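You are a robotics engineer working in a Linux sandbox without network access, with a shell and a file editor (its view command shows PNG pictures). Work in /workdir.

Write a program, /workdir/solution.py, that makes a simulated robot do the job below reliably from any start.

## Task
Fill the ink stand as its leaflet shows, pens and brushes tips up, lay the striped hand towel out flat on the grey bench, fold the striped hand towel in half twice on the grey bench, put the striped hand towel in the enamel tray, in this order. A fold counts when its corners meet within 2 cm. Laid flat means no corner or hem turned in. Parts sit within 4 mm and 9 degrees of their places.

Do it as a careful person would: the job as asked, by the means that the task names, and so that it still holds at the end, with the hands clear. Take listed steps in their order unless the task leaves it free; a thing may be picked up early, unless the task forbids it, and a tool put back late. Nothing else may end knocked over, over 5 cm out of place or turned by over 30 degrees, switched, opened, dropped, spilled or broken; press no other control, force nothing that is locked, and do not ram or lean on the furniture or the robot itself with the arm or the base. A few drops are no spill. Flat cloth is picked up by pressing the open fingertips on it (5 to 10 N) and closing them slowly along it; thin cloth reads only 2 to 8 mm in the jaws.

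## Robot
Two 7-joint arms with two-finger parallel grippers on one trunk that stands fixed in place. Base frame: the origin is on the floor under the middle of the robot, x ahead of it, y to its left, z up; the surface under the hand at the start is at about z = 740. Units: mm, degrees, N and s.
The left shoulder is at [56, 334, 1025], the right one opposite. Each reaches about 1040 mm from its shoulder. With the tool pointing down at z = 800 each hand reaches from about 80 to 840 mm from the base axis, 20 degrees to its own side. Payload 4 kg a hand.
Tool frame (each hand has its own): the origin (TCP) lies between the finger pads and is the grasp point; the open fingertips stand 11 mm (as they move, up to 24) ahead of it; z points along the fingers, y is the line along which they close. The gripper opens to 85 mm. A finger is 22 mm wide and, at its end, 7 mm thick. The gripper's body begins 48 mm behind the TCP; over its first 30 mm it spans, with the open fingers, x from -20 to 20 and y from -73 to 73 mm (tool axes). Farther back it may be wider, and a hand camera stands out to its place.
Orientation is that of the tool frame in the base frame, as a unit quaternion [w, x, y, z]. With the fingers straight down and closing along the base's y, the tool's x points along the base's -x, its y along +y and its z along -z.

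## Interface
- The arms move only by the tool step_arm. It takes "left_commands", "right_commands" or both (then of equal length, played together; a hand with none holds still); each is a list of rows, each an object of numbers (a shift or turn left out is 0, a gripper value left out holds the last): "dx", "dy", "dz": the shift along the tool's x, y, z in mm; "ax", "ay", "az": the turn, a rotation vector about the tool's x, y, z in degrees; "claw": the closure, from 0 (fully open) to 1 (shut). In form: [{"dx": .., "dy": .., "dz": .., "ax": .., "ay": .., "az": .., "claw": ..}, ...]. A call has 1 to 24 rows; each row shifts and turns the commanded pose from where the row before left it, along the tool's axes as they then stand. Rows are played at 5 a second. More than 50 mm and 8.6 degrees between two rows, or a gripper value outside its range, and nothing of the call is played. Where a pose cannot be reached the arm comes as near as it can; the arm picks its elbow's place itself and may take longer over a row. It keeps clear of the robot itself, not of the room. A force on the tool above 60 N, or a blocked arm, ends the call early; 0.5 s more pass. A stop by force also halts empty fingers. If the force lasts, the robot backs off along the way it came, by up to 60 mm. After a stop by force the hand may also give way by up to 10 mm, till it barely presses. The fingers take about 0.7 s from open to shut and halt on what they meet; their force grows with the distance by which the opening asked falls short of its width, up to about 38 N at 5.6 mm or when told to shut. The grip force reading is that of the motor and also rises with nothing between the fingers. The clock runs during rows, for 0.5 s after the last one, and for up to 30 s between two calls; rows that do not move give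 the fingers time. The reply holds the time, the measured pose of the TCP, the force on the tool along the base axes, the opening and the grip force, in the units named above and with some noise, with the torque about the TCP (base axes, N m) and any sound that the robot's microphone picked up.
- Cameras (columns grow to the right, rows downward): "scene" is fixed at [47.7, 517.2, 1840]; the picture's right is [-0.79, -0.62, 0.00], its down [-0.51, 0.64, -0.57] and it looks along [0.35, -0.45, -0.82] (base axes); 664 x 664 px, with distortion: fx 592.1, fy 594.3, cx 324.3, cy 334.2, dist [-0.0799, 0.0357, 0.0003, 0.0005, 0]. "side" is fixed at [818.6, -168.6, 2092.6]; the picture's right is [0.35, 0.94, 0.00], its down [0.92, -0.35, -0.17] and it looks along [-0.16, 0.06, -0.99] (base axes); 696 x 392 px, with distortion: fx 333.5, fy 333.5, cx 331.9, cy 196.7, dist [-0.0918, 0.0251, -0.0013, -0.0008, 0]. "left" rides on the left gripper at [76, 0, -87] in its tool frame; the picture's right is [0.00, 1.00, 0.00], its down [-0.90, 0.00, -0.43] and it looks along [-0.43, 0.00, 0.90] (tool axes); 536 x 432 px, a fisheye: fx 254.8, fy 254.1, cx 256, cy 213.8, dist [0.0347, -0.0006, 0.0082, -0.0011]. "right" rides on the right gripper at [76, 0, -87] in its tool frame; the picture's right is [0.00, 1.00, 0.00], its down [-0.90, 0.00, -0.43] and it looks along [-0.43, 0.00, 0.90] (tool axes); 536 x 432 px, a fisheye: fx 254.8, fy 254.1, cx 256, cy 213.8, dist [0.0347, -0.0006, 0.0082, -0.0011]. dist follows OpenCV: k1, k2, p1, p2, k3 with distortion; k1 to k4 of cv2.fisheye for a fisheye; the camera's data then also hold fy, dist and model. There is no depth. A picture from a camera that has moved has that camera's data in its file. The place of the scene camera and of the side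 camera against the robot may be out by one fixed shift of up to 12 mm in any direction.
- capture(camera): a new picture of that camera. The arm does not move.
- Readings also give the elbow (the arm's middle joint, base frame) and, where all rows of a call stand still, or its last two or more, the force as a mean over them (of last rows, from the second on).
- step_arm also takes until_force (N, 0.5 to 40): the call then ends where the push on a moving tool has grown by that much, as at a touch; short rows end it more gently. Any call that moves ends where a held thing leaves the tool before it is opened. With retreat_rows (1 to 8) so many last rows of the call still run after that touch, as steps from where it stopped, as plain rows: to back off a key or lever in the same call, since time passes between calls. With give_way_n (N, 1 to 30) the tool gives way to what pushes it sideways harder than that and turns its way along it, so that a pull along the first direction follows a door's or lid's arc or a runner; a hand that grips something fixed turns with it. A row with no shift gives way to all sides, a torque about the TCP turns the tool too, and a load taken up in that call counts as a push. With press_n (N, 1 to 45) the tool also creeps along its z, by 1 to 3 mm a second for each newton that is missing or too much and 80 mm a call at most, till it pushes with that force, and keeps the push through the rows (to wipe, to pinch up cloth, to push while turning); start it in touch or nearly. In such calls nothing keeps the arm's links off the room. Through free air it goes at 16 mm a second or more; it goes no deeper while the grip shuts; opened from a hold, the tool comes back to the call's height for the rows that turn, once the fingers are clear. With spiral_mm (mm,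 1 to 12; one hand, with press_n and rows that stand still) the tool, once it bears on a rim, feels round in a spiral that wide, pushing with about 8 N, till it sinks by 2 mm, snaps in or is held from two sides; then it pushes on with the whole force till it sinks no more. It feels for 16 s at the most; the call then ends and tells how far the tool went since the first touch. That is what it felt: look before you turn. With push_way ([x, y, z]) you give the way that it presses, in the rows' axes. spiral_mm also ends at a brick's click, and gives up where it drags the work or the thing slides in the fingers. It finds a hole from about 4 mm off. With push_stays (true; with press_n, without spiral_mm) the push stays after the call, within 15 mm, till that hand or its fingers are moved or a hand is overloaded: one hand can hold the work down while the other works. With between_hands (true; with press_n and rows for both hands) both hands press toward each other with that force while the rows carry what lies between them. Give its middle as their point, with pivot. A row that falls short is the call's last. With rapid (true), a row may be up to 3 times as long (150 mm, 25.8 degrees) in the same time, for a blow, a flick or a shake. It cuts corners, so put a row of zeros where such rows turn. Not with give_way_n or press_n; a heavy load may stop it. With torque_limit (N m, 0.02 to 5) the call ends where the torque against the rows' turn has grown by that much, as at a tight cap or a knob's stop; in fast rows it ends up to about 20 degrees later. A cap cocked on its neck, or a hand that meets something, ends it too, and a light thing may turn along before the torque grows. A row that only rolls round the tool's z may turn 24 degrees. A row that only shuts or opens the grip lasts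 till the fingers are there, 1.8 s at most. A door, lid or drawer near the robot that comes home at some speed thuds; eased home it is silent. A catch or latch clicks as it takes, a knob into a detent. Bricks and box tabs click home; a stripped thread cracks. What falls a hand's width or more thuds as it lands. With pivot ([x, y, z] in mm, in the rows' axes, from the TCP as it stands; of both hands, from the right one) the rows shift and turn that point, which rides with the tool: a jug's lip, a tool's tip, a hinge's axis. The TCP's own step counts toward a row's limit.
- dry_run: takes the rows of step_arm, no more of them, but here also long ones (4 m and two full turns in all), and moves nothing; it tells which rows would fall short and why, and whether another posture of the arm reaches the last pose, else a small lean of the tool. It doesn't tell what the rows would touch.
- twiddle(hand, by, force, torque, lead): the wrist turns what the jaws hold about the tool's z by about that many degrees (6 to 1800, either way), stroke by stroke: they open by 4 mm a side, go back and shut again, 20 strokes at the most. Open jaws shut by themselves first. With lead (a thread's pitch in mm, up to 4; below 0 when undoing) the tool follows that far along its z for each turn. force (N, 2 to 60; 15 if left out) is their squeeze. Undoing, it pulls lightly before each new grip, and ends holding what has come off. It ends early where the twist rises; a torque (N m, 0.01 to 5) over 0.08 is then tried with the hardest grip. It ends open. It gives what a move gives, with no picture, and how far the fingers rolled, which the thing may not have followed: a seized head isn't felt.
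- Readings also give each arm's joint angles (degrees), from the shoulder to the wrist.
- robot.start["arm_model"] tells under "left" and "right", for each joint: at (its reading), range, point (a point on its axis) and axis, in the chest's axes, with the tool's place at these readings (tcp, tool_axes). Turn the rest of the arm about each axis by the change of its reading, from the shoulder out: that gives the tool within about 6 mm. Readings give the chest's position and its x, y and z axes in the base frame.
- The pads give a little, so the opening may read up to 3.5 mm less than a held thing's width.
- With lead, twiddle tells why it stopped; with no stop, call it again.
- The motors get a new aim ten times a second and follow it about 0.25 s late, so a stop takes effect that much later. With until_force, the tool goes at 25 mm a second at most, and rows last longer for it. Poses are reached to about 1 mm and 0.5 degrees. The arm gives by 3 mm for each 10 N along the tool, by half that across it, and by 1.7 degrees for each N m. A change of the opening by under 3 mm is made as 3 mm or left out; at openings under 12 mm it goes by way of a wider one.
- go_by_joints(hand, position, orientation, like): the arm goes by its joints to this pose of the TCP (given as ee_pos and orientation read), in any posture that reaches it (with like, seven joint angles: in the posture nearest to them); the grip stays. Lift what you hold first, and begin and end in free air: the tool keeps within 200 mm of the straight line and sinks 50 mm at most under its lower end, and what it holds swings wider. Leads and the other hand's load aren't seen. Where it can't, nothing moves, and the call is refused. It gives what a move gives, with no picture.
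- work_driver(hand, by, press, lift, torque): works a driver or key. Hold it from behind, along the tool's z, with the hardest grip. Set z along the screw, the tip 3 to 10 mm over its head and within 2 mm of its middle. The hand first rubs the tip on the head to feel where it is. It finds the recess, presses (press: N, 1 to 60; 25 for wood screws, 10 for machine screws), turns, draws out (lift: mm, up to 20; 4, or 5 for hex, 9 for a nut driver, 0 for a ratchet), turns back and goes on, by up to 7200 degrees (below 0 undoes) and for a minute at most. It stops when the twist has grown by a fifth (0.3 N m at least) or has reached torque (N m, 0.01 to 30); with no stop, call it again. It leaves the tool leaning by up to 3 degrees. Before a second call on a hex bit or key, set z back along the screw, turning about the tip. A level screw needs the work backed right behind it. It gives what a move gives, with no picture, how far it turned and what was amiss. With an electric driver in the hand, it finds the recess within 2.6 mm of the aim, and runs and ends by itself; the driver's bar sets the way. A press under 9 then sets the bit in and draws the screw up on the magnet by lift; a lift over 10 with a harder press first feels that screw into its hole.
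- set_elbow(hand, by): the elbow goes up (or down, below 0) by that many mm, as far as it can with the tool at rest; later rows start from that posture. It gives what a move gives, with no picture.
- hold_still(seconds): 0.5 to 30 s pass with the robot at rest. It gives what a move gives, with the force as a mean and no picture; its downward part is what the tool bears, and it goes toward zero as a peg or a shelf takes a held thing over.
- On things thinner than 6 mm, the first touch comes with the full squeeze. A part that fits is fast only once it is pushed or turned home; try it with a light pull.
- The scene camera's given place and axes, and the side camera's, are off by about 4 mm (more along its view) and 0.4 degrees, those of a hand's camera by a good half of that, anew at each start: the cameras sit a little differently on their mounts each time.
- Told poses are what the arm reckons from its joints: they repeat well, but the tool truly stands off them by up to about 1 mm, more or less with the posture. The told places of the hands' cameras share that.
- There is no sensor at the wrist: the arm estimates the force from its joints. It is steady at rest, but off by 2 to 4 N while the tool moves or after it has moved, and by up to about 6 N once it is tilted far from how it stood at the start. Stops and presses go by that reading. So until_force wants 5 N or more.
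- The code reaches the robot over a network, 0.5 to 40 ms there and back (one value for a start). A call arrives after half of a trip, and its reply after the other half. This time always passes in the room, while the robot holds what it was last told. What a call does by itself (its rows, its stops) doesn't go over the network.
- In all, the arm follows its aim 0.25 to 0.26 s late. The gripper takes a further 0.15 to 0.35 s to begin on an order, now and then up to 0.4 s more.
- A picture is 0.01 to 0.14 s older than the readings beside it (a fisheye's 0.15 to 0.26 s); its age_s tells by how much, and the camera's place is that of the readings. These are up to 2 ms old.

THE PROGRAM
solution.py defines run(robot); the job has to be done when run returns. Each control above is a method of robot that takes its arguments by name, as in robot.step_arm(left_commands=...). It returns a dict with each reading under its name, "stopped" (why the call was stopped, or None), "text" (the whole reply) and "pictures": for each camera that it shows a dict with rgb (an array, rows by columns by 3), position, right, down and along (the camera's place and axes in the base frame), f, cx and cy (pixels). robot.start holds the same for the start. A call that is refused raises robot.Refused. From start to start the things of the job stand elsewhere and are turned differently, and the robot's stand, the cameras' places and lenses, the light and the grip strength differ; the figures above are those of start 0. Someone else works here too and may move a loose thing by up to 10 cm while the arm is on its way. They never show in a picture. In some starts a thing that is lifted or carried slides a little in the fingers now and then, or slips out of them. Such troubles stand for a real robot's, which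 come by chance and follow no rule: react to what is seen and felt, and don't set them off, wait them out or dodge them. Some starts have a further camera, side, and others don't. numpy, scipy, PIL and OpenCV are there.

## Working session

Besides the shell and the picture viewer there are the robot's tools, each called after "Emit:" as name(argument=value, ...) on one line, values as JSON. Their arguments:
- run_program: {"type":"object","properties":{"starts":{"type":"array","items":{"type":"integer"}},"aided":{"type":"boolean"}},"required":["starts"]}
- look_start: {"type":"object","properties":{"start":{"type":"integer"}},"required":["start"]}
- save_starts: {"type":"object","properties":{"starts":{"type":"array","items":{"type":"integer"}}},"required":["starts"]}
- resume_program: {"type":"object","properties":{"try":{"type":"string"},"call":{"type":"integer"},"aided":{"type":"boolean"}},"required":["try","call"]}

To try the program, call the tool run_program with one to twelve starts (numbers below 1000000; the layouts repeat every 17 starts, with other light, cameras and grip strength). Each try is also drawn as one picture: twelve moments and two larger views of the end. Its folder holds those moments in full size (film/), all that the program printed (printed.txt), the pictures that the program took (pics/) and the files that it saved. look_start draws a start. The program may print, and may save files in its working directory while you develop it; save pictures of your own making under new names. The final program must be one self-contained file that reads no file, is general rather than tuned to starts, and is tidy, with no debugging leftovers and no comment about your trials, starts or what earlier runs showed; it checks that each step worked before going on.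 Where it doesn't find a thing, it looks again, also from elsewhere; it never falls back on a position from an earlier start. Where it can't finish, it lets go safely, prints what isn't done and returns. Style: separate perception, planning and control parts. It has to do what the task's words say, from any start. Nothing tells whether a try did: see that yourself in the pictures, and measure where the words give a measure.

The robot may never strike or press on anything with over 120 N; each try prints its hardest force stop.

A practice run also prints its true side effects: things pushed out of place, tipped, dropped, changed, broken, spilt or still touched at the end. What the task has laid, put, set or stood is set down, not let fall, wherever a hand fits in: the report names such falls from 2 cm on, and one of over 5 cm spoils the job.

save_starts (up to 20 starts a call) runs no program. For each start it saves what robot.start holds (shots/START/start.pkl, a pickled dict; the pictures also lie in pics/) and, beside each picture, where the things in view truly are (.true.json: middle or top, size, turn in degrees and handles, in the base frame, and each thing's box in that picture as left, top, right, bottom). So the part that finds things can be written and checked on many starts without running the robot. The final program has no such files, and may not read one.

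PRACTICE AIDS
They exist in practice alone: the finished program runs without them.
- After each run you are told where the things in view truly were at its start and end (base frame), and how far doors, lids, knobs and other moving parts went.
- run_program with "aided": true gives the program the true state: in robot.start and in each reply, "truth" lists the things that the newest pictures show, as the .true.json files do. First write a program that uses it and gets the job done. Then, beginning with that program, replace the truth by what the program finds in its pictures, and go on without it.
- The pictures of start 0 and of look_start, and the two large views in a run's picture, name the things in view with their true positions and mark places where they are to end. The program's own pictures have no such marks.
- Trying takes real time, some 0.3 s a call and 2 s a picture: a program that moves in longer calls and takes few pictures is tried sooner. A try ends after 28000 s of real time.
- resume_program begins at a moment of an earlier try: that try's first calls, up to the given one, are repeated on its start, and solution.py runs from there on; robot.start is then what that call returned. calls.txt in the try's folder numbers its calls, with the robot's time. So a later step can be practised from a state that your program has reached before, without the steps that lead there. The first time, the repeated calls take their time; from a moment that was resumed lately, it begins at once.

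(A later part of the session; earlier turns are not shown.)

```bash
cd /workdir && cat src/e3_towel.py
```

```text
class TowelWork:
    """Looking at the towel and taking hold of it, for the three steps that handle it."""

    def __init__(self, worker):
        self.worker, self.hands = worker, worker.hands
        self.holds = {}
        worker.survey()
        self.settle()

    @property
    def scene(self):
        return self.worker.scene

    def settle(self):
        """Choose where the towel is to lie, from the latest survey."""
        self.solid = Relief(self.scene, towel=False)
        self.place = flat_place(self.solid, self.scene)
        self.edge = level_frame((self.scene.front, self.place.point[1]), BENCH_Z, 0.0)

    def find(self):
        """The towel and its free corners. Where it does not show, the whole bench is looked over again."""
        for aside in (0.0, 45.0, -45.0):
            middle = self.scene.towel_middle()
            if middle is not None:
                cloth, corners = self.inspect("right", middle if distance(middle, self.place.point) > 70.0 else self.place.point[:2])
                if cloth.area > 0.15 * TOWEL_LENGTH * TOWEL_WIDTH:
                    return cloth, corners
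            self.worker.survey(aside)
            self.settle()
        raise Unfinished("the towel was not found on the bench")

    def inspect(self, hand, middle):
        """The towel and its free corners, from two looks."""
        cloths = []
        if not self.holds:
            self.worker.make_way_for(hand, Relief(self.scene))
        for aside in (70.0, -20.0):
            pose = viewpoint(hand, self.solid, middle + [0.0, aside * SIDE[hand]], 345.0, 0.0, tilts=(8.0, 20.0))
            if pose is not None:
                self.worker.reach(hand, pose, Relief(self.scene), opening=85.0)
            cloths.append(Cloth(self.worker.look(hand), self.scene, middle))
        corners = [seen_twice(first, second, corner) for first, second in zip(cloths, cloths[::-1]) for corner in first.corners()]
        corners.sort(key=lambda corner: -corner.score)
        corners = [corner for index, corner in enumerate(corners) if all(distance(corner.point, other.point) > 15.0 for other in corners[:index])]
        self.scene.towel_seen(cloths[-1])
        note("inspect", hand, cloths[-1], corners)
        return cloths[-1], corners

    def easiest(self, holds, route_for):
        """Of several holds for one hand, the one that strains the arm least on the route to come."""
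        def strain(hold):
            path = path_through(hold.hand, [hold.tool, hold.tool, *route_for(hold)])
            return max(-2.0, self.hands.arms[hold.hand].best_posture(self.hands.joints(hold.hand), path, self.solid.wall)[1])

        return min(holds, key=strain) if len(holds) > 1 else holds[0]

    def holding(self, hand):
        return hand in self.holds and 0.5 < self.hands.opening(hand) < 30.0

    def take(self, holds, route_for):
        """Pinch the towel with one hand or both; tell whether all have hold."""
        hands, relief = self.hands, Relief(self.scene)
        if len(holds) == 1 and not self.holds:
            self.worker.make_way_for(holds[0].hand, relief)
        for hold in sorted(holds, key=lambda hold: hold.hand != "right"):
            above = hold.tool.shifted(UP * (35.0 if hold.corner else 75.0))
            if not self.worker.reach(hold.hand, above, relief, opening=hold.opening, then=[hold.tool, *route_for(hold)]):
                return False
        self.worker.pinch({hold.hand: hold.tool for hold in holds}, holds[0].opening, {hold.hand: hold.shift for hold in holds})
        self.holds.update({hold.hand: hold for hold in holds})
        note("took", {hold.hand: (hands.opening(hold.hand), hold.corner and (hold.corner.free, kind_of(hold.corner)[1] * SIDE[hold.hand])) for hold in holds})
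        return all(self.holding(hold.hand) for hold in holds)

    def carry(self, route_for, step=25.0, **options):
        """Take every holding hand along its route; tell whether they all got there with the towel."""
        stopped = self.hands.follow({hand: route_for(hold) for hand, hold in self.holds.items()}, step=step, **options)
        self.scene.towel_moved(self.place)
        return stopped is None and all(map(self.holding, self.holds))

    def shake(self, swing):
        """Loosen the folds of the hanging towel."""
        aim = dict(self.hands.aim)
        return self.carry(lambda hold: [aim[hold.hand].shifted(np.multiply(swing, share)) for share in (1, -1, 1, -1, 1, -1, 0, 0)], 140.0, rapid=True)

    def let_go(self, *hands):
        if hands:
            self.hands.stay(hands, 2, opening=30.0)
            self.hands.follow({hand: [self.hands.aim[hand].shifted(UP * 60.0 - self.hands.aim[hand].axes[:, 2] * 30.0)] for hand in hands}, step=25.0)
        for hand in hands:
            del self.holds[hand]

    def give_up_holds(self):
        """Whatever still hangs from the hands is first laid in the middle of its place."""
        hands, place = self.hands, self.place
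        for _ in range(3):
            self.let_go(*[hand for hand in self.holds if not self.holding(hand)])
            tips = [tip_of(hands.aim[hand]) for hand in self.holds]
            if all(tip[2] < BENCH_Z + 30.0 and tip[0] > self.scene.front + 10.0 for tip in tips):
                break
            if len(tips) == 2:
                span = distance(*tips) - 15.0
                self.carry(lambda hold: [*diagonal_route(hold, place, span, True)[:-1], hold.pose(place, 85.0, span / 2, 20.0)])
                continue
            self.worker.make_way_for(next(iter(self.holds)), Relief(self.scene))
            drawn_out = tips[0][2] < BENCH_Z + 70.0 and tips[0][0] > self.scene.front + 30.0
            self.carry(lambda hold: ([] if drawn_out else raise_route(hold, place, hands.aim[hold.hand]) + draw_route(hold, place))
                       + [hold.pose(place, 20.0, 150.0, 18.0, (10.0, 0.0))])
        self.let_go(*self.holds)


class Spreader:
    """The second step: find the two corners of a long hem, let the towel hang from them and lay it out."""

    def __init__(self, work):
        self.work, self.hands = work, work.hands
        self.diagonal_end = None

    def run(self):
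        """The frame of the towel once it lies flat on the bench."""
        work, slides, sweeps = self.work, 0, 0
        for _ in range(18):
            cloth, corners = work.find()
            frame, missing = open_frame(cloth, corners)
            note("open", frame, missing)
            if frame is not None:
                outline, wanted = (footprint(each, (TOWEL_WIDTH, TOWEL_LENGTH)) for each in (frame, work.place))
                off = np.linalg.norm(outline - wanted, axis=1).max()
                if slides < 3 and off < 170.0 and (outline[:, 0].min() < work.scene.front + 2.0 or (missing and off > 22.0)):
                    self.slide(frame, work.place.shifted([3.0, 0.0, 0.0]))
                    slides += 1
                    continue
                if not missing:
                    return frame
                if sweeps < len(missing):
                    self.sweep_out(frame, *missing[sweeps % len(missing)])
                    sweeps += 1
                    continue
                corners = self.hem_with(frame, *missing[0])
            slides = sweeps = 0
            corners = [corner for corner in corners if corner.score > 0.55 and corner.height < 14.0]
            pair = self.long_pair(corners)
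            if pair is None:
                self.work_from_one_corner(cloth, corners)
            elif work.take(pair, self.spread_route):
                self.stretch_and_lay()
            work.give_up_holds()
        raise Unfinished("the towel is not laid out flat")

    @staticmethod
    def hem_with(frame, x, y):
        """The ends of a long hem, of which the one at y is turned in. Laid anew over the bench's edge, a corner that
        was turned under is scraped open or comes to lie on top."""
        turned, other = corner_of(frame, x, y), corner_of(frame, x, -y)
        turned.point, turned.striped = turned.inside(36.0, 0.0), True
        return [turned, other]

    def spread_route(self, hold):
        return [hang_pose(hold, self.work.place, LONG_SPAN), *edge_route(hold, self.work.edge, LONG_SPAN)]

    def long_pair(self, corners):
        """Holds for both hands on two corners whose long hems point at each other."""
        work, pairs = self.work, []
        for left in corners:
            for right in corners:
                across = left.point - right.point
                skew = max(angle_between(right.long, across), angle_between(left.long, -across))
                if left.striped != right.striped and 160.0 < np.linalg.norm(across) < TOWEL_LENGTH + 12.0 and across[1] > 0.5 * abs(across[0]) and skew < 60.0:
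                    pairs.append((0.01 * skew - left.score - right.score, left, right))
        for _, left, right in sorted(pairs, key=lambda pair: pair[0]):
            holds = [corner_holds(hand, corner, work.solid, work.scene) for hand, corner in zip(HANDS, (left, right))]
            if all(holds):
                pair = [work.easiest(choices, self.spread_route) for choices in holds]
                if hands_apart(pair[0].tool, pair[1].tool) > 35.0:
                    return pair
        return None

    def work_from_one_corner(self, cloth, corners):
        """The right hand keeps one corner while the left tries others. Drawn out, the towel ends in a corner;
        stretched between those two and laid down, it shows the other two."""
        work, place = self.work, self.work.place

        def route(hold):
            return raise_route(hold, place, hold.tool) + draw_route(hold, place) + self.spread_route(hold)

        choices = [corner_holds("right", corner, work.solid, work.scene) for corner in sorted(corners, key=lambda corner: -corner_merit(corner))]
        choices += [plain_holds("right", point, work.solid, work.scene) for point in cloth.tips()]
        anchor = next((work.easiest(holds, route) for holds in choices if holds), None)
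        if anchor is None or not work.take([anchor], route) or not work.carry(lambda hold: raise_route(hold, place, hold.tool), 30.0):
            return
        if not work.carry(lambda hold: draw_route(hold, place), 30.0) or anchor.corner is None or self.hands.opening("right") > 4.5:
            return
        self.diagonal_end = None
        for _ in range(3):
            second = self.second_hold(anchor, *work.inspect("left", place.point[:2]))
            if second is None:
                return
            if not work.take([second], self.spread_route):
                work.let_go(*work.holds.keys() & {"left"})
            elif not self.stretch_and_lay():
                return

    def second_hold(self, anchor, cloth, corners):
        """A hold for the left hand on the other corner of the held hem, or else on the far end of the towel."""
        work, held = self.work, self.hands.aim["right"]
        others = [corner for corner in corners if corner.striped != anchor.corner.striped and corner.score > 0.5 and corner.height < 14.0]
        others.sort(key=lambda corner: (distance(corner.point, held.point) > TOWEL_LENGTH + 5.0) - corner_merit(corner))
        tips = sorted(cloth.tips(), key=lambda point: -distance(point, held.point))
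        if self.diagonal_end is not None:
            others = [corner for corner in others if distance(corner.point, self.diagonal_end) > 75.0]
            tips = [point for point in tips if distance(point, self.diagonal_end) > 75.0]
        choices = [corner_holds("left", corner, work.solid, work.scene) for corner in others]
        choices += [plain_holds("left", point, work.solid, work.scene) for point in tips[:2]]
        choices = [[hold for hold in holds if hands_apart(hold.tool, held) > 35.0 and distance(hold.tool.point, held.point) > 170.0] for holds in choices]
        return next((work.easiest(holds, self.spread_route) for holds in choices if holds), None)

    def stretch(self):
        """Lift the towel, pull it taut and shake it; the span between the hands, or None."""
        work, hands, place = self.work, self.hands, self.work.place
        span = np.clip(distance(hands.aim["left"].point, hands.aim["right"].point) - 25.0, 235.0, 370.0)
        if not work.carry(lambda hold: [hang_pose(hold, place, span)]):
            return None
        hands.rest()
        work.carry(lambda hold: [hang_pose(hold, place, 435.0)], 5.0, until_force=6.0)
        span = distance(tip_of(hands.pose("left")), tip_of(hands.pose("right"))) - 6.0
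        note("stretched", span)
        if all(map(work.holding, HANDS)) and work.carry(lambda hold: [hang_pose(hold, place, span - 35.0)]) and work.shake([50.0, 0.0, 35.0]):
            note("shaken")
            return span
        return None

    def stretch_and_lay(self):
        """Lay down what the hands hold. Unless it was a long hem, the right hand keeps its hold and True is returned."""
        work, place = self.work, self.work.place
        span = self.stretch()
        if span is None:
            return False
        if -55.0 < span - LONG_SPAN < 35.0:
            if not work.carry(lambda hold: edge_route(hold, work.edge, span)[:2]):
                return False
            if self.trails_open():
                self.lay_over_edge(span)
                return False
        away = kind_of(work.holds["right"].corner)[1] < 0
        if not work.carry(lambda hold: [hang_pose(hold, place, span), *diagonal_route(hold, place, span, away)]):
            return False
        self.diagonal_end = tip_of(self.hands.aim["left"]) if span > LONG_SPAN + 35.0 else None
        work.let_go("left")
        return True

    def trails_open(self):
        """Whether the whole lower hem trails far behind the hands, so that the towel will stay on the bench when let go."""
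        for hand in HANDS:
            tip = tip_of(self.hands.aim[hand])[:2]
            cloth = Cloth(self.work.worker.look(hand), self.work.scene, tip + [60.0, -100.0 * SIDE[hand]])
            wide = cloth.covered(tip + grid([50.0, 65.0, 80.0], -SIDE[hand] * np.array([35.0, 90.0, 150.0]))) > 0.9
            note("trail", hand, cloth, wide, [int(cloth.plan.xy[:, 0, 0][cloth.mask[:, int(cloth.plan.cells(tip - [0, SIDE[hand] * y])[0])]].max(initial=0) - tip[0]) for y in (35, 90, 150)])
            if not wide:
                return False
        return True

    def lay_over_edge(self, span):
        """A pinched hem stays turned in. Let go over the bench's edge it falls open; the towel is slid back later."""
        work = self.work
        if work.carry(lambda hold: edge_route(hold, work.edge, span)[2:]):
            self.hands.stay(HANDS, 4, opening=34.0)
            self.hands.follow({hand: [self.hands.aim[hand].shifted(UP * 50.0)] for hand in HANDS}, step=20.0)
            work.holds.clear()
            note("released")

    def slide(self, frame, goal):
        """Draw the open towel from one frame to another under the closed fingertips of both hands."""
        work, hands, poses = self.work, self.hands, {}
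        for hand in HANDS:
            spot = [TOWEL_WIDTH / 2 - 45.0, SIDE[hand] * (TOWEL_LENGTH / 2 - 48.0), 0.0]
            poses[hand] = sliding_poses(hand, frame.place(spot), goal.place(spot), facing_and_lean(hand, hands.aim[hand].axes)[0], work.solid)
        for hand in HANDS[::-1]:
            if poses[hand] is None or not work.worker.reach(hand, poses[hand][0].shifted(UP * 25.0), work.solid, opening=0.0, then=poses[hand]):
                return
        hands.follow({hand: poses[hand][:1] for hand in HANDS}, until_force=8.0)
        hands.stay(HANDS, 4, press_n=6.0)
        hands.follow({hand: [hands.aim[hand].shifted(end.point - start.point)] for hand, (start, end) in poses.items()}, step=10.0, press_n=6.0)
        hands.follow({hand: [hands.aim[hand].shifted(UP * 40.0)] for hand in HANDS}, step=20.0)
        hands.forget_press(HANDS)
        note("slid")

    def sweep_out(self, frame, x, y):
        """One hand pins the towel while the other strokes outward just above it, to turn back a corner that lies on top."""
        work, hands = self.work, self.hands
        hand, other = HANDS if y > 0 else HANDS[::-1]
        pin = frame.place([0.0, -y * (TOWEL_LENGTH / 2 - 60.0), 0.0])
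        poses = {other: sliding_poses(other, pin, pin, 0.0, work.solid), hand: sweeping_poses(hand, corner_of(frame, x, y), 0.0, work.solid)}
        for each in HANDS[::-1]:
            if poses[each] is None or not work.worker.reach(each, poses[each][0].shifted(UP * 25.0), work.solid, opening=0.0, then=poses[each]):
                return
        for each in (other, hand):
            hands.move(each, poses[each][0].shifted(-UP * 8.0), until_force=7.0)
        start, end = (pose.at_height(hands.pose(hand).point[2] + 2.0) for pose in poses[hand])
        hands.move(hand, start, end, step=10.0)
        hands.follow({each: [hands.aim[each].shifted(UP * 40.0)] for each in HANDS}, step=20.0)
        note("swept")


class Folder:
    """The last two steps. A fold is made by lifting the towel at its middle line and laying it down again."""

    def __init__(self, work):
        self.work, self.hands = work, work.hands

    def run(self, flat):
        """Tell whether the towel lies in the tray, folded twice."""
        work, front = self.work, self.work.scene.front
        half = self.fold(flat, TOWEL_WIDTH - 2 * HEM_OFFSET, TOWEL_LENGTH / 2, HEM_OPENING, work.place.point[1])
        if half is None or not half.measures(TOWEL_WIDTH, TOWEL_LENGTH / 2, 99.0):
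            return False
        packet = self.fold(half.frame, half.depth - 2 * INSET, TOWEL_WIDTH / 2, OPEN2, packet_side(work.solid, front, work.place))
        return packet is not None and packet.measures(TOWEL_LENGTH / 2, TOWEL_WIDTH / 2, 99.0) and self.put_in_tray(packet)

    def fold(self, frame, span, depth, opening, side):
        """Fold along the x of a frame, to `depth`. The hands turn the towel in the air, so that it ends at y = `side`
        with its crease away from the robot. Return its outline, or None."""
        work, front = self.work, self.work.scene.front
        crease = level_frame(frame.point, BENCH_Z, frame.yaw + 90.0)
        holds = crease_holds(crease, span, opening, work.solid)
        plan = best_drape([Drape(crease, level_frame((front + depth + ahead, side), BENCH_Z, 0.0), span - 2.0, depth - 14.0, lean, front)
                           for lean in (40.0, 34.0, 28.0, 22.0, 15.0) for ahead in (6.0, -6.0)], holds, work.solid)
        note("fold plan", [hold.tilt for hold in holds], plan.lean, plan.end, plan.spare(holds, work.solid))
        return self.outline(plan.end.place([10.0 - depth / 2, 0.0, 0.0])) if work.take(holds, plan.route) and self.drape(plan) else None

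    def drape(self, plan):
        """Lay down what the hands hold and let go; tell whether that went through."""
        work = self.work
        done = work.carry(lambda hold: plan.lift_route(hold), 20.0)
        note("fold hangs")
        done = done and work.carry(lambda hold: plan.lay_route(hold), 20.0)
        note("fold laid", done, plan.lean)
        if done:
            self.hands.stay(work.holds, 2, opening=plan.OPENING)
            self.hands.follow({hand: plan.retreat(hold) for hand, hold in work.holds.items()}, step=15.0)
            work.holds.clear()
        return done

    def look_down(self, point):
        work = self.work
        return work.worker.look_down("right", point, 345.0, Relief(work.scene), facing=0.0, tilts=(8.0, 20.0)) or work.worker.look("right")

    def outline(self, middle):
        """The folded towel as it lies about `middle`."""
        cloth = Cloth(self.look_down(middle), self.work.scene, middle[:2], BENCH_Z + 5.0)
        self.work.scene.towel_seen(cloth)
        folded = Folded.of(cloth)
        note("fold seen", cloth, folded and folded.frame, folded and folded.breadth, folded and folded.depth, folded and 100 * folded.filled)
        return folded

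    def look_at_tray(self):
        """Update the tray's frame from a look at it, or else from a survey."""
        work = self.work
        for aside in (0.0, 45.0, -45.0):
            tray = work.scene.tray
            if tray is not None:
                tray = find_tray(Plan.around([self.look_down(tray.point)], tray.point, 250.0, BENCH_Z + 20.0, 2.0))
            if tray is not None:
                work.scene.tray = tray
                return
            work.worker.survey(aside)
        if work.scene.tray is None:
            raise Unfinished("the enamel tray was not found")

    def put_in_tray(self, packet):
        """The folded towel is taken by its raised crease, with a finger under all its layers."""
        work = self.work
        self.look_at_tray()
        for _ in range(3):
            if self.carry_to_tray(packet):
                tray = work.scene.tray
                cloth = Cloth(self.look_down(tray.point), work.scene, tray.point[:2], TRAY_FLOOR + 8.0, tray=True)
                note("fold seen", cloth, "in tray", tray, lies_in_tray(cloth, tray))
                return lies_in_tray(cloth, tray)
            packet = None if work.holds else self.outline(packet.frame.point)
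            if packet is None or abs(packet.frame.yaw) > 30.0 or packet.filled < 0.8:
                return False
        return False

    def carry_to_tray(self, packet):
        work, hands = self.work, self.hands
        crease = packet.frame.shifted(packet.frame.axes[:, 0] * packet.depth / 2)
        above, start, under, shut = scoop_route(Hold("right", None, 32.0, np.zeros(2)), crease)
        hold = Hold("right", shut, 32.0, np.zeros(2), camera_inward=False)
        plan = best_drape([tray_drape(crease, work.scene.tray, lean) for lean in (42.0, 36.0, 28.0, 20.0)], [hold], work.solid)
        note("fold plan", plan.lean, plan.end, plan.spare([hold], work.solid))
        if not work.worker.travel("right", above, Relief(work.scene), opening=hold.opening, then=[start, under, *plan.route(hold)]):
            return False
        hands.move("right", start, until_force=8.0)
        hands.move("right", under, step=6.0)
        note("fold under")
        hands.play({"right": line_of("right", under, shut, 4)}, [26.0, 20.0, 14.0, GENTLE_GRIP])
        note("fold held", hands.opening("right"))
        if hands.opening("right") > GENTLE_GRIP + 0.8:
            work.holds["right"] = hold
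            return self.drape(plan)
        hands.move("right", start, above, step=15.0, opening=hold.opening)
        return False
```

```bash
cd /workdir && cat src/d_hands.py src/z_log.py src/y5.py src/x1.py src/x2.py src/y4.py; cat lg.sh; cat var.txt
```

```text
# --------------------------------------------------------------------------------------
# Control: the arms
# --------------------------------------------------------------------------------------

class Hands:
    """Plays paths of tool poses on the arms and keeps track of the commanded poses."""

    ROWS_PER_CALL = 24

    def __init__(self, robot):
        self.robot = robot
        self.reading = robot.start
        self.arms = {hand: Arm(robot.start, hand) for hand in HANDS}
        self.aim = {hand: self.pose(hand) for hand in HANDS}

    def pose(self, hand):
        w, x, y, z = self.reading[hand + "_orientation"]
        return Pose(np.array(self.reading[hand + "_ee_pos"], float), Rotation.from_quat([x, y, z, w]).as_matrix())

    def joints(self, hand):
        return np.array(self.reading[hand + "_joint angles"], float)

    def opening(self, hand):
        return float(self.reading[hand + "_gripper_width"])

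    def force(self, hand):
        return np.array(self.reading[hand + "_wrist_force"], float)

    def picture(self, camera):
        return self.robot.capture(camera=camera)["pictures"][camera]

    def rest(self, seconds=0.5):
        self.reading = {**self.reading, **self.robot.hold_still(seconds=seconds)}

    def forget_press(self, hands):
        """After a press the commanded pose is not known; in free air it is the measured one."""
        for hand in hands:
            self.aim[hand] = Pose(self.pose(hand).point, self.aim[hand].axes)

    def swing(self, hand, goal, joints):
        """Go by the joints into a posture, in as many parts as keep each near a straight line."""
        arm, first = self.arms[hand], self.joints(hand)
        bulge = np.linalg.norm(arm.links((first + joints) / 2)[0].point - (self.aim[hand].point + goal.point) / 2)
        parts = 1 + int(np.sqrt(bulge / 95.0))
        for part in range(1, parts + 1):
            like = first + (joints - first) * part / parts
            pose = goal if part == parts else arm.links(like)[0]
            x, y, z, w = Rotation.from_matrix(pose.axes).as_quat().tolist()
            try:
                reply = self.robot.go_by_joints(hand=hand, position=pose.point.tolist(), orientation=[w, x, y, z], like=like.tolist())
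            except self.robot.Refused:
                continue
            self.reading = {**self.reading, **reply}
            self.aim[hand] = self.pose(hand)
            if reply["stopped"]:
                return

    def play(self, paths, openings=None, **options):
        """Play one pose per row for each hand in `paths`; return why it stopped, or None."""
        length = len(next(iter(paths.values())))
        for first in range(0, length, self.ROWS_PER_CALL):
            commands = {}
            for hand, path in paths.items():
                rows = []
                for index in range(first, min(length, first + self.ROWS_PER_CALL)):
                    last, pose = self.aim[hand], path[index]
                    swing = Rotation.from_matrix(last.axes.T @ pose.axes).as_rotvec(degrees=True)
                    row = dict(zip(("dx", "dy", "dz", "ax", "ay", "az"), map(float, [*last.local(pose.point), *swing])))
                    if openings is not None:
                        row["claw"] = float(np.clip(1.0 - openings[index] / 85.0, 0.0, 1.0))
                    rows.append(row)
                    self.aim[hand] = pose
                commands[hand + "_commands"] = rows
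            self.reading = self.robot.step_arm(**commands, **options)
            stopped = self.reading["stopped"] or ("out of reach" if "out of reach" in self.reading["text"] else None)
            for hand in paths:
                if stopped:
                    self.aim[hand] = self.pose(hand)
                elif "press_n" in options:
                    self.aim[hand] = Pose(self.pose(hand).point, self.aim[hand].axes)
            if stopped:
                return stopped
        return None

    def follow(self, routes, step=45.0, opening=None, **options):
        """Go through waypoints in straight lines; the hands pass theirs at the same time."""
        paths = {hand: [] for hand in routes}
        last = dict(self.aim)
        for waypoints in zip(*routes.values()):
            goals = dict(zip(routes, waypoints))
            rows = max(rows_needed(hand, last[hand], goals[hand], step) for hand in routes)
            for hand in routes:
                paths[hand] += line_of(hand, last[hand], goals[hand], rows)
            last.update(goals)
        length = len(next(iter(paths.values())))
        return self.play(paths, None if opening is None else [opening] * length, **options)

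    def move(self, hand, *waypoints, **options):
        return self.follow({hand: waypoints}, **options)

    def stay(self, hands, rows, opening=None, **options):
        paths = {hand: [self.aim[hand]] * rows for hand in hands}
        return self.play(paths, None if opening is None else [opening] * rows, **options)


import sys as _sys, os as _os, re as _re, pickle as _pickle, time as _time
np.set_printoptions(precision=1, suppress=True, linewidth=220)
_logf = open('log.txt', 'w', buffering=1)
_print = print
def log(*a): _print(*a, file=_logf)
try: RUN, START = [int(a) for a in _re.findall(r'\d+', _os.path.basename(_os.getcwd()))[:2]]
except Exception: RUN = START = 0
LIMIT = 700
class Spy:
    def __init__(s, robot):
        if 'arm_model' not in robot.start: robot.start.update({k: v for k, v in _pickle.load(open('/workdir/shots/%d/start.pkl' % (START % 17), 'rb')).items() if k in ('arm_model',)})
        s.r = robot; s.start = robot.start; s.Refused = robot.Refused; s.n = 0; s.T = {}; s.last = robot.start; s.note(robot.start); s.t0 = _time.time()
    def note(s, o):
        for t in o.get('truth') or []: s.T[t['name']] = t
    def step_arm(s, **k):
        if s.last['t'] - s.start['t'] > LIMIT: raise TimeoutError('limit')
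        o = s.r.step_arm(**k); s.n += 1; s.note(o); s.last = o
        opt = {a: (np.round(np.asarray(b, float), 2).tolist()) for a, b in k.items() if not a.endswith('_commands')}
        for h in HANDS:
            if h + '_commands' in k:
                ex = [l[:110] for l in o['text'].split('\n') if ('out of reach' in l or 'first touch' in l or 'sound' in l or 'short' in l or 'clear of' in l)]
                el = o[h + '_elbow']; s.wall = s.T['grey bench']['top'][1] - 590 if 'grey bench' in s.T else -9999
                if el[2] < 1000 or el[1] < s.wall + 130: ex.append('ELBOW %s' % el)
                log('  #%d t%.0f %s' % (s.n, o['t'], h[0].upper()), len(k[h + '_commands']), np.array(o[h + '_ee_pos']), 'w%.1f g%.0f' % (o[h + '_gripper_width'], o[h + '_grasp_force']), 'F', np.array(o[h + '_wrist_force']), opt or '', (o['stopped'] or '')[8:90], *ex)
        return o
    def capture(s, camera):
        o = s.r.capture(camera=camera); s.n += 1; s.note(o)
        rec = {k: v for k, v in s.last.items() if k.endswith(('_pos', '_orientation', '_width', 'angles'))}
        rec['truth'] = o.get('truth'); rec['tag'] = _sys._getframe(3).f_code.co_name + '<' + _sys._getframe(4).f_code.co_name; W = getattr(s, 'worker', None)
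        if W and camera in HANDS: rec['mount'] = W.mount_error[camera]; rec['bench'] = W.bench_tone[camera]
        _pickle.dump(rec, open('cap%03d.pkl' % s.n, 'wb'))
        log('  #%d cap' % s.n, camera, rec['tag'], 'wall %.0f' % (_time.time() - s.t0))
        return o
    def __getattr__(s, n):
        f = getattr(s.r, n)
        def g(**k):
            try: o = f(**k)
            except s.Refused as e: log('* REFUSED', n, str(e)[:300]); raise
            s.n += 1; s.note(o); s.last = {**s.last, **o}
            if n != 'hold_still': log('  #%d t%.0f' % (s.n, o.get('t', 0)), n, k.get('hand'), np.array(k.get('like', [])), np.array(o.get('%s_joint angles' % k.get('hand'), [])), o.get('stopped'))
            return o
        return g

def note(what, *a):
    T = SPY.T; out = []; part = None
    if sys_caller() in ('TowelWork', 'Spreader', 'Folder'): return towel_note(what, *a)
    for x in a:
        if isinstance(x, Part): part = x; out.append(x.colour)
        elif isinstance(x, Pose):
            t = T.get(part.name if part else 'ink stand')
            c = x.place(UP * part.shape.height / 2) if part else x.point - UP * 13
            out.append('%s yaw %.1f tilt %.0f' % (c, x.yaw, tilt_of(x)))
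            if t: out.append('ERR %s %.1f' % (c - t['centre'], wrap(x.yaw - t['yaw'], 90)))
        elif isinstance(x, np.ndarray): out.append(np.array2string(x, precision=2))
        elif isinstance(x, float): out.append('%.2f' % x)
        else: out.append(x)
    if what == 'examine': out.append('c%.2f' % getattr(fit_part, 'miss', 0))
    if part and what in ('touch', 'spiral', 'seated', 'not seated', 'sight') and part.name in T and 'ink stand' in T:
        t, st = T[part.name], T['ink stand']; F = level_frame(st['centre'], SEAT_Z + part.shape.height / 2, st['yaw'] + 90)
        out.append('TRUE off %s yaw %d tilt %d stand %s %s' % (F.local(t['centre']) - at(part.seat, 0), t['yaw'] - st['yaw'], t['tilt'], st['centre'][:2], st['yaw']))
    log('*', what, *out)

def sys_caller(): return type(_sys._getframe(2).f_locals.get('self')).__name__
def towel_note(what, *a):
    t = SPY.T.get('striped hand towel', {}); c = np.array(t.get('own_corners', np.zeros((4, 3))), float); out = []
    for x in a:
        if isinstance(x, Cloth):
            out.append('area %.2f' % (x.area / TOWEL_LENGTH / TOWEL_WIDTH)); cl = x
        elif isinstance(x, list) and x and isinstance(x[0], Corner):
            for k in x[:5]:
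                d = np.linalg.norm(c[:, :2] - k.point, axis=1); i = d.argmin()
                if k.score > 0.4: out.append('%s%.2f h%.0f f%.0f %s' % ('S' if k.striped else 'C', k.score, k.height, k.free, 'c%d:%.0f' % (i, d[i]) if d[i] < 25 else 'FALSE'))
        elif isinstance(x, Pose): out.append('%s %.1f' % (x.point[:2], x.yaw))
        elif isinstance(x, float): out.append('%.1f' % x)
        else: out.append(x)
    if what in ('inspect', 'fold seen', 'trail'):
        im = draw_cloth(cl, a[2] if what == 'inspect' else [], c); cv2.imwrite('i%03d.jpg' % SPY.n, im[..., ::-1])
    if what.startswith('fold'): out.append('meet %s' % np.array([np.linalg.norm(c[i] - c[j]) for i, j in ((0, 3), (1, 2), (0, 1), (2, 3), (0, 2), (1, 3))]).astype(int))
    if what in ('released', 'slid') or what.startswith('fold'): out.append('x %s' % (c[:, 0] - SPY.worker.scene.front).astype(int))
    if what == 'took':
        for h in a[0]:
            d = np.linalg.norm(c - tip_of(SPY.worker.hands.pose(h)), axis=1); out.append('%s->c%d:%.0f' % (h[0], d.argmin(), d.min()))
    log('*', '#%d t%.0f' % (SPY.n, SPY.last['t']), what, *out, '| open', t.get('lies_open'), 'top %.0f' % (t.get('top_z', 0) - 740), 'z', (c[:, 2] - 740).astype(int))
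def draw_cloth(C, corners, truth):
    t = C.plan.tones; g = t[..., 0] - (t[..., 1] + t[..., 2]) / 3
    im = np.ascontiguousarray(np.uint8(np.clip(np.exp(np.stack([g + t[..., 1], g, g + t[..., 2]], -1)) * 125, 0, 255))); P = C.plan; q = lambda p: tuple(int(round(a)) for a in P.cells(p))
    for p in C.outline()[::3]: im[q(p)[1], q(p)[0]] = (255, 255, 0)
    corners = [c for c in corners if c.score > 0.4]
    for c in corners:
        col = (255, 0, 0) if c.striped else (0, 200, 0)
        cv2.line(im, q(c.point), q(c.point + c.long * 40), col, 1); cv2.line(im, q(c.point), q(c.point + c.short * 20), col, 1)
    for i, p in enumerate(truth): cv2.circle(im, q(C.view.on_level(C.view.project(np.array(p)), P.z)), 5, [(255, 0, 0), (0, 160, 0), (255, 0, 255), (0, 0, 0)][i], 2)
    im = np.ascontiguousarray(im[::-1, ::-1]); H, W = im.shape[:2]
    for c in corners: u, v = q(c.point); cv2.putText(im, '%d h%d' % (c.score * 100, c.height), (W - u + 5, H - v - 5), 0, 0.55, (255, 255, 0), 1)
    im = np.ascontiguousarray(im[40:-40, 60:-60]); cv2.putText(im, '%d #%d' % (START, SPY.n), (5, 20), 0, 0.7, (255, 255, 255), 2)
    return im
LIMIT=150; INSET=19.; OPEN2=50.
V=eval(open('/workdir/var.txt').read())
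def corners(): return np.array(SPY.T['striped hand towel']['own_corners'], float)
def tell(what, F):
    c=corners(); L=F.local(c); t=SPY.T['striped hand towel']
    log('*', what, 'w%.1f'%SPY.last['right_gripper_width'], 'tip', F.local(tip_of(SPY.worker.hands.pose('right'))).round().astype(int), ' '.join(str(p.round().astype(int)) for p in L), 'meet', np.array([np.linalg.norm(c[i]-c[j]) for i,j in ((0,3),(1,2),(0,1),(2,3),(0,2),(1,3))]).astype(int), 'top %d'%(t['top_z']-740), t['lies_open'])
def snap(name, cam='left'):
    SPY.worker.hands.rest(); o=SPY.r.capture(camera=cam); SPY.n+=1; cv2.imwrite(name+'.jpg', o['pictures'][cam]['rgb'][...,::-1])
def begin(robot):
    global SPY
    SPY=robot=Spy(robot); W=robot.worker=Worker(robot); f='/workdir/v/scene%d.pkl'%START
    import pickle
    if _os.path.exists(f):
        d,W.bench_tone=pickle.load(open(f,'rb'))
        def back(v):
            if isinstance(v,tuple) and v and v[0]=='Pose': return Pose(*v[1:])
            if isinstance(v,tuple) and v and v[0]=='Plan': p=Plan.__new__(Plan); p.__dict__=v[1]; return p
            return v
        W.scene=Scene(**{k:back(v) for k,v in d.items()})
    else:
        W.survey(); d={k:(('Pose',v.point,v.axes) if isinstance(v,Pose) else ('Plan',v.__dict__) if isinstance(v,Plan) else v) for k,v in W.scene.__dict__.items() if k not in ('spots','seated')}
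        pickle.dump((d,W.bench_tone),open(f,'wb'))
    W.scene.seated=set(PARTS); work=TowelWork.__new__(TowelWork); work.worker,work.hands,work.holds=W,W.hands,{}; work.settle(); return W, work
def run(robot):
    try: experiment(robot)
    except Exception:
        import traceback; log('* CRASH', traceback.format_exc())

def lens():
    c=corners(); return np.array([np.linalg.norm(c[0]-c[3]),np.linalg.norm(c[1]-c[2])])
def experiment(robot):
    W,work=begin(robot); H=W.hands; scene=W.scene; log('*',V); front=scene.front
    G=level_frame((front,0),BENCH_Z,0.); tell('start',G); c=corners(); a=lens()
    hem=c[:,0].mean(); mid=c[:,1].mean()
    for v in V:
        v={**dict(tl=7,tr=7,near=14,far=22,op=50,press=9.,rows=9,dy=0,end=0,lift=40,parts=1,tray=0),**v}
        span=177-v['near']-v['far']; crease=level_frame((hem+v['near']+span/2,mid+v['dy']),BENCH_Z,90.)
        holds=[Hold(h,None,v['op'],np.zeros(2),h=='left',None,t) for h,t in (('left',v['tl']),('right',v['tr']))]
        for h in holds: h.tool=h.pose(crease,0.,span/2,5+0.1*abs(h.tilt))
        tools={h.hand:h.tool for h in holds}
        plan=Drape(crease,level_frame((front+134,mid),BENCH_Z,0.),span-2,114.,40.,level_frame((front,mid),BENCH_Z,0.),50.,True); globals().update(v.get('g',{}))
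        if H.aim['left'].point[2]>900:
            for h in holds[::-1]: W.reach(h.hand,h.tool.shifted(UP*60),Relief(scene),opening=v['op'],then=[h.tool,*plan.route(h)])
        else: H.follow({h:[t.shifted(UP*25)] for h,t in tools.items()},opening=v['op'])
        H.follow({h:[t] for h,t in tools.items()},until_force=10.); H.stay(tools,5,press_n=v['press'])
        say=lambda w: log('*',w,'gather',a-lens(),'w %.1f %.1f'%(H.opening('left'),H.opening('right')),'z %.1f'%tip_of(H.pose('left'))[2],'grip',SPY.last['left_grasp_force'],SPY.last['right_grasp_force'])
        say('down'); ops=np.r_[np.linspace(v['op'],14.,7)[1:],v['end']]
        for part in np.array_split(ops,v['parts']):
            H.play({h:[H.aim[h]]*len(part) for h in tools},part,press_n=v['press']); say('close')
        H.follow({h:[H.aim[h].shifted(UP*12)] for h in tools}); H.forget_press(tools); say('up12')
        H.follow({h:[H.aim[h].shifted(UP*v['lift'])] for h in tools},step=15.); say('up'); snap('up%d'%SPY.n); g=a-lens()
        if g[1]>g[0]-25:
            work.holds={h.hand:h for h in holds}; F=Folder(work); assert F.drape(plan); note2(); P=F.outline(plan.end.place([-54,0,0])); tell('end',G)
            if v['tray']: log('* TRAY',F.put_in_tray(P))
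            return
        H.follow({h:[t] for h,t in tools.items()},until_force=8.,step=15.); H.stay(tools,4,press_n=v['press'])
        H.play({h:[H.aim[h]]*9 for h in tools},v['op']*np.arange(1,10)/9,press_n=v['press'])
        H.follow({h:[H.aim[h].shifted(UP*35)] for h in tools}); H.forget_press(tools); tell('after',G); say('after')

def note2():
    W=SPY.worker; H=W.hands; c=corners(); tell('released',level_frame((W.scene.front,0),BENCH_Z,0.))
    H.follow({'right':[H.aim['right'].shifted([0,-120,120])],'left':[tip_pose([W.scene.front+150,c[:,1].max()+40,790],75.,(0,45))]},opening=85.); snap('side')
    H.move('left',H.aim['left'].shifted(UP*100))
def experiment(robot):
    W,work=begin(robot); H=W.hands; scene=W.scene; log('*',V); front=scene.front; F=Folder(work); R=lambda:Relief(scene)
    G=level_frame((front,0),BENCH_Z,0.); tell('start',G); c=corners()
    P=F.outline(c.mean(0)+[60,-89,0]); crease=P.frame.shifted(P.frame.axes[:,0]*P.depth/2); tray=scene.tray
    across=level_frame(tray.point,TRAY_FLOOR,wrap(tray.yaw,180.)+90.)
    v={**dict(kind='P',inset=14,dy=12.6,op=50.,end=7.,lean=20.),**V}
    def T(fr,x,y,z,lean=0.,face=0.): 
        ax=fr.axes@turn([0,lean,0])@tool_axes(face); return Pose(fr.place([x,y,z])-ax[:,2]*24,ax)
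    if v['kind']=='P':
        t=T(crease,-v['inset'],v['dy'],12.)
        W.travel('right',t.shifted(UP*40),R(),opening=v['op'])
        H.move('right',t,until_force=10.); H.stay(['right'],5,press_n=9.)
        ops=np.r_[np.linspace(v['op'],20.,6)[1:],v['end']]; H.play({'right':[H.aim['right']]*len(ops)},ops,press_n=9.); tell('pinched',G)
        H.move('right',H.aim['right'].shifted(UP*12)); H.forget_press(['right'])
        H.move('right',T(crease,-v['inset']-20,v['dy'],80.),step=15.); tell('half',G)
        H.move('right',T(crease,-v['inset']-30,v['dy'],165.),step=15.); tell('up',G); snap('up','scene')
        H.move('right',T(across,-100,v['dy'],165.),step=20.); tell('over',across)
        H.move('right',T(across,-70,v['dy'],120.,10.),T(across,10,v['dy'],70.,15.),T(across,64-v['inset'],v['dy'],12.,5.),step=15.); tell('laid',across)
        H.move('right',T(across,64-v['inset'],v['dy'],4.,0.),until_force=6.); H.stay(['right'],3,press_n=5.)
        H.play({'right':[H.aim['right']]*6},np.linspace(20,v['op'],6),press_n=5.); H.move('right',H.aim['right'].shifted(UP*50)); H.forget_press(['right']); tell('free',across)
    cloth=Cloth(F.look_down(tray.point),scene,tray.point[:2],TRAY_FLOOR+8.,tray=True); towel_note('fold seen',cloth,'in tray',lies_in_tray(cloth,tray))
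LIMIT=430; INSET=19.; OPEN2=50.
def run(robot):
    global SPY
    SPY=robot=Spy(robot); W=robot.worker=Worker(robot)
    try:
        work=TowelWork(W); W.scene.seated=set(PARTS); work.settle(); log('* place',work.place.point,work.place.yaw,W.scene.front)
        for _ in range(3):
            flat=Spreader(work).run(); log('* FLAT')
            if Folder(work).run(flat): log('* DONE'); break
            log('* REDO'); work.give_up_holds()
    except Unfinished as e: log('* UNFINISHED',e)
    except TimeoutError: log('* LIMIT')
    except Exception:
        import traceback; log('* CRASH', traceback.format_exc())
#!/bin/bash
# lg.sh run [start] : starred log lines
for d in /workdir/runs/$1_start${2:-*}; do echo "== $(basename $d)"; grep -A${A:-0} '^\*' $d/log.txt | grep -v '^--' | grep -v "strain\|${X:-zzzz}" | cut -c1-${W:-185}; done
dict()
```

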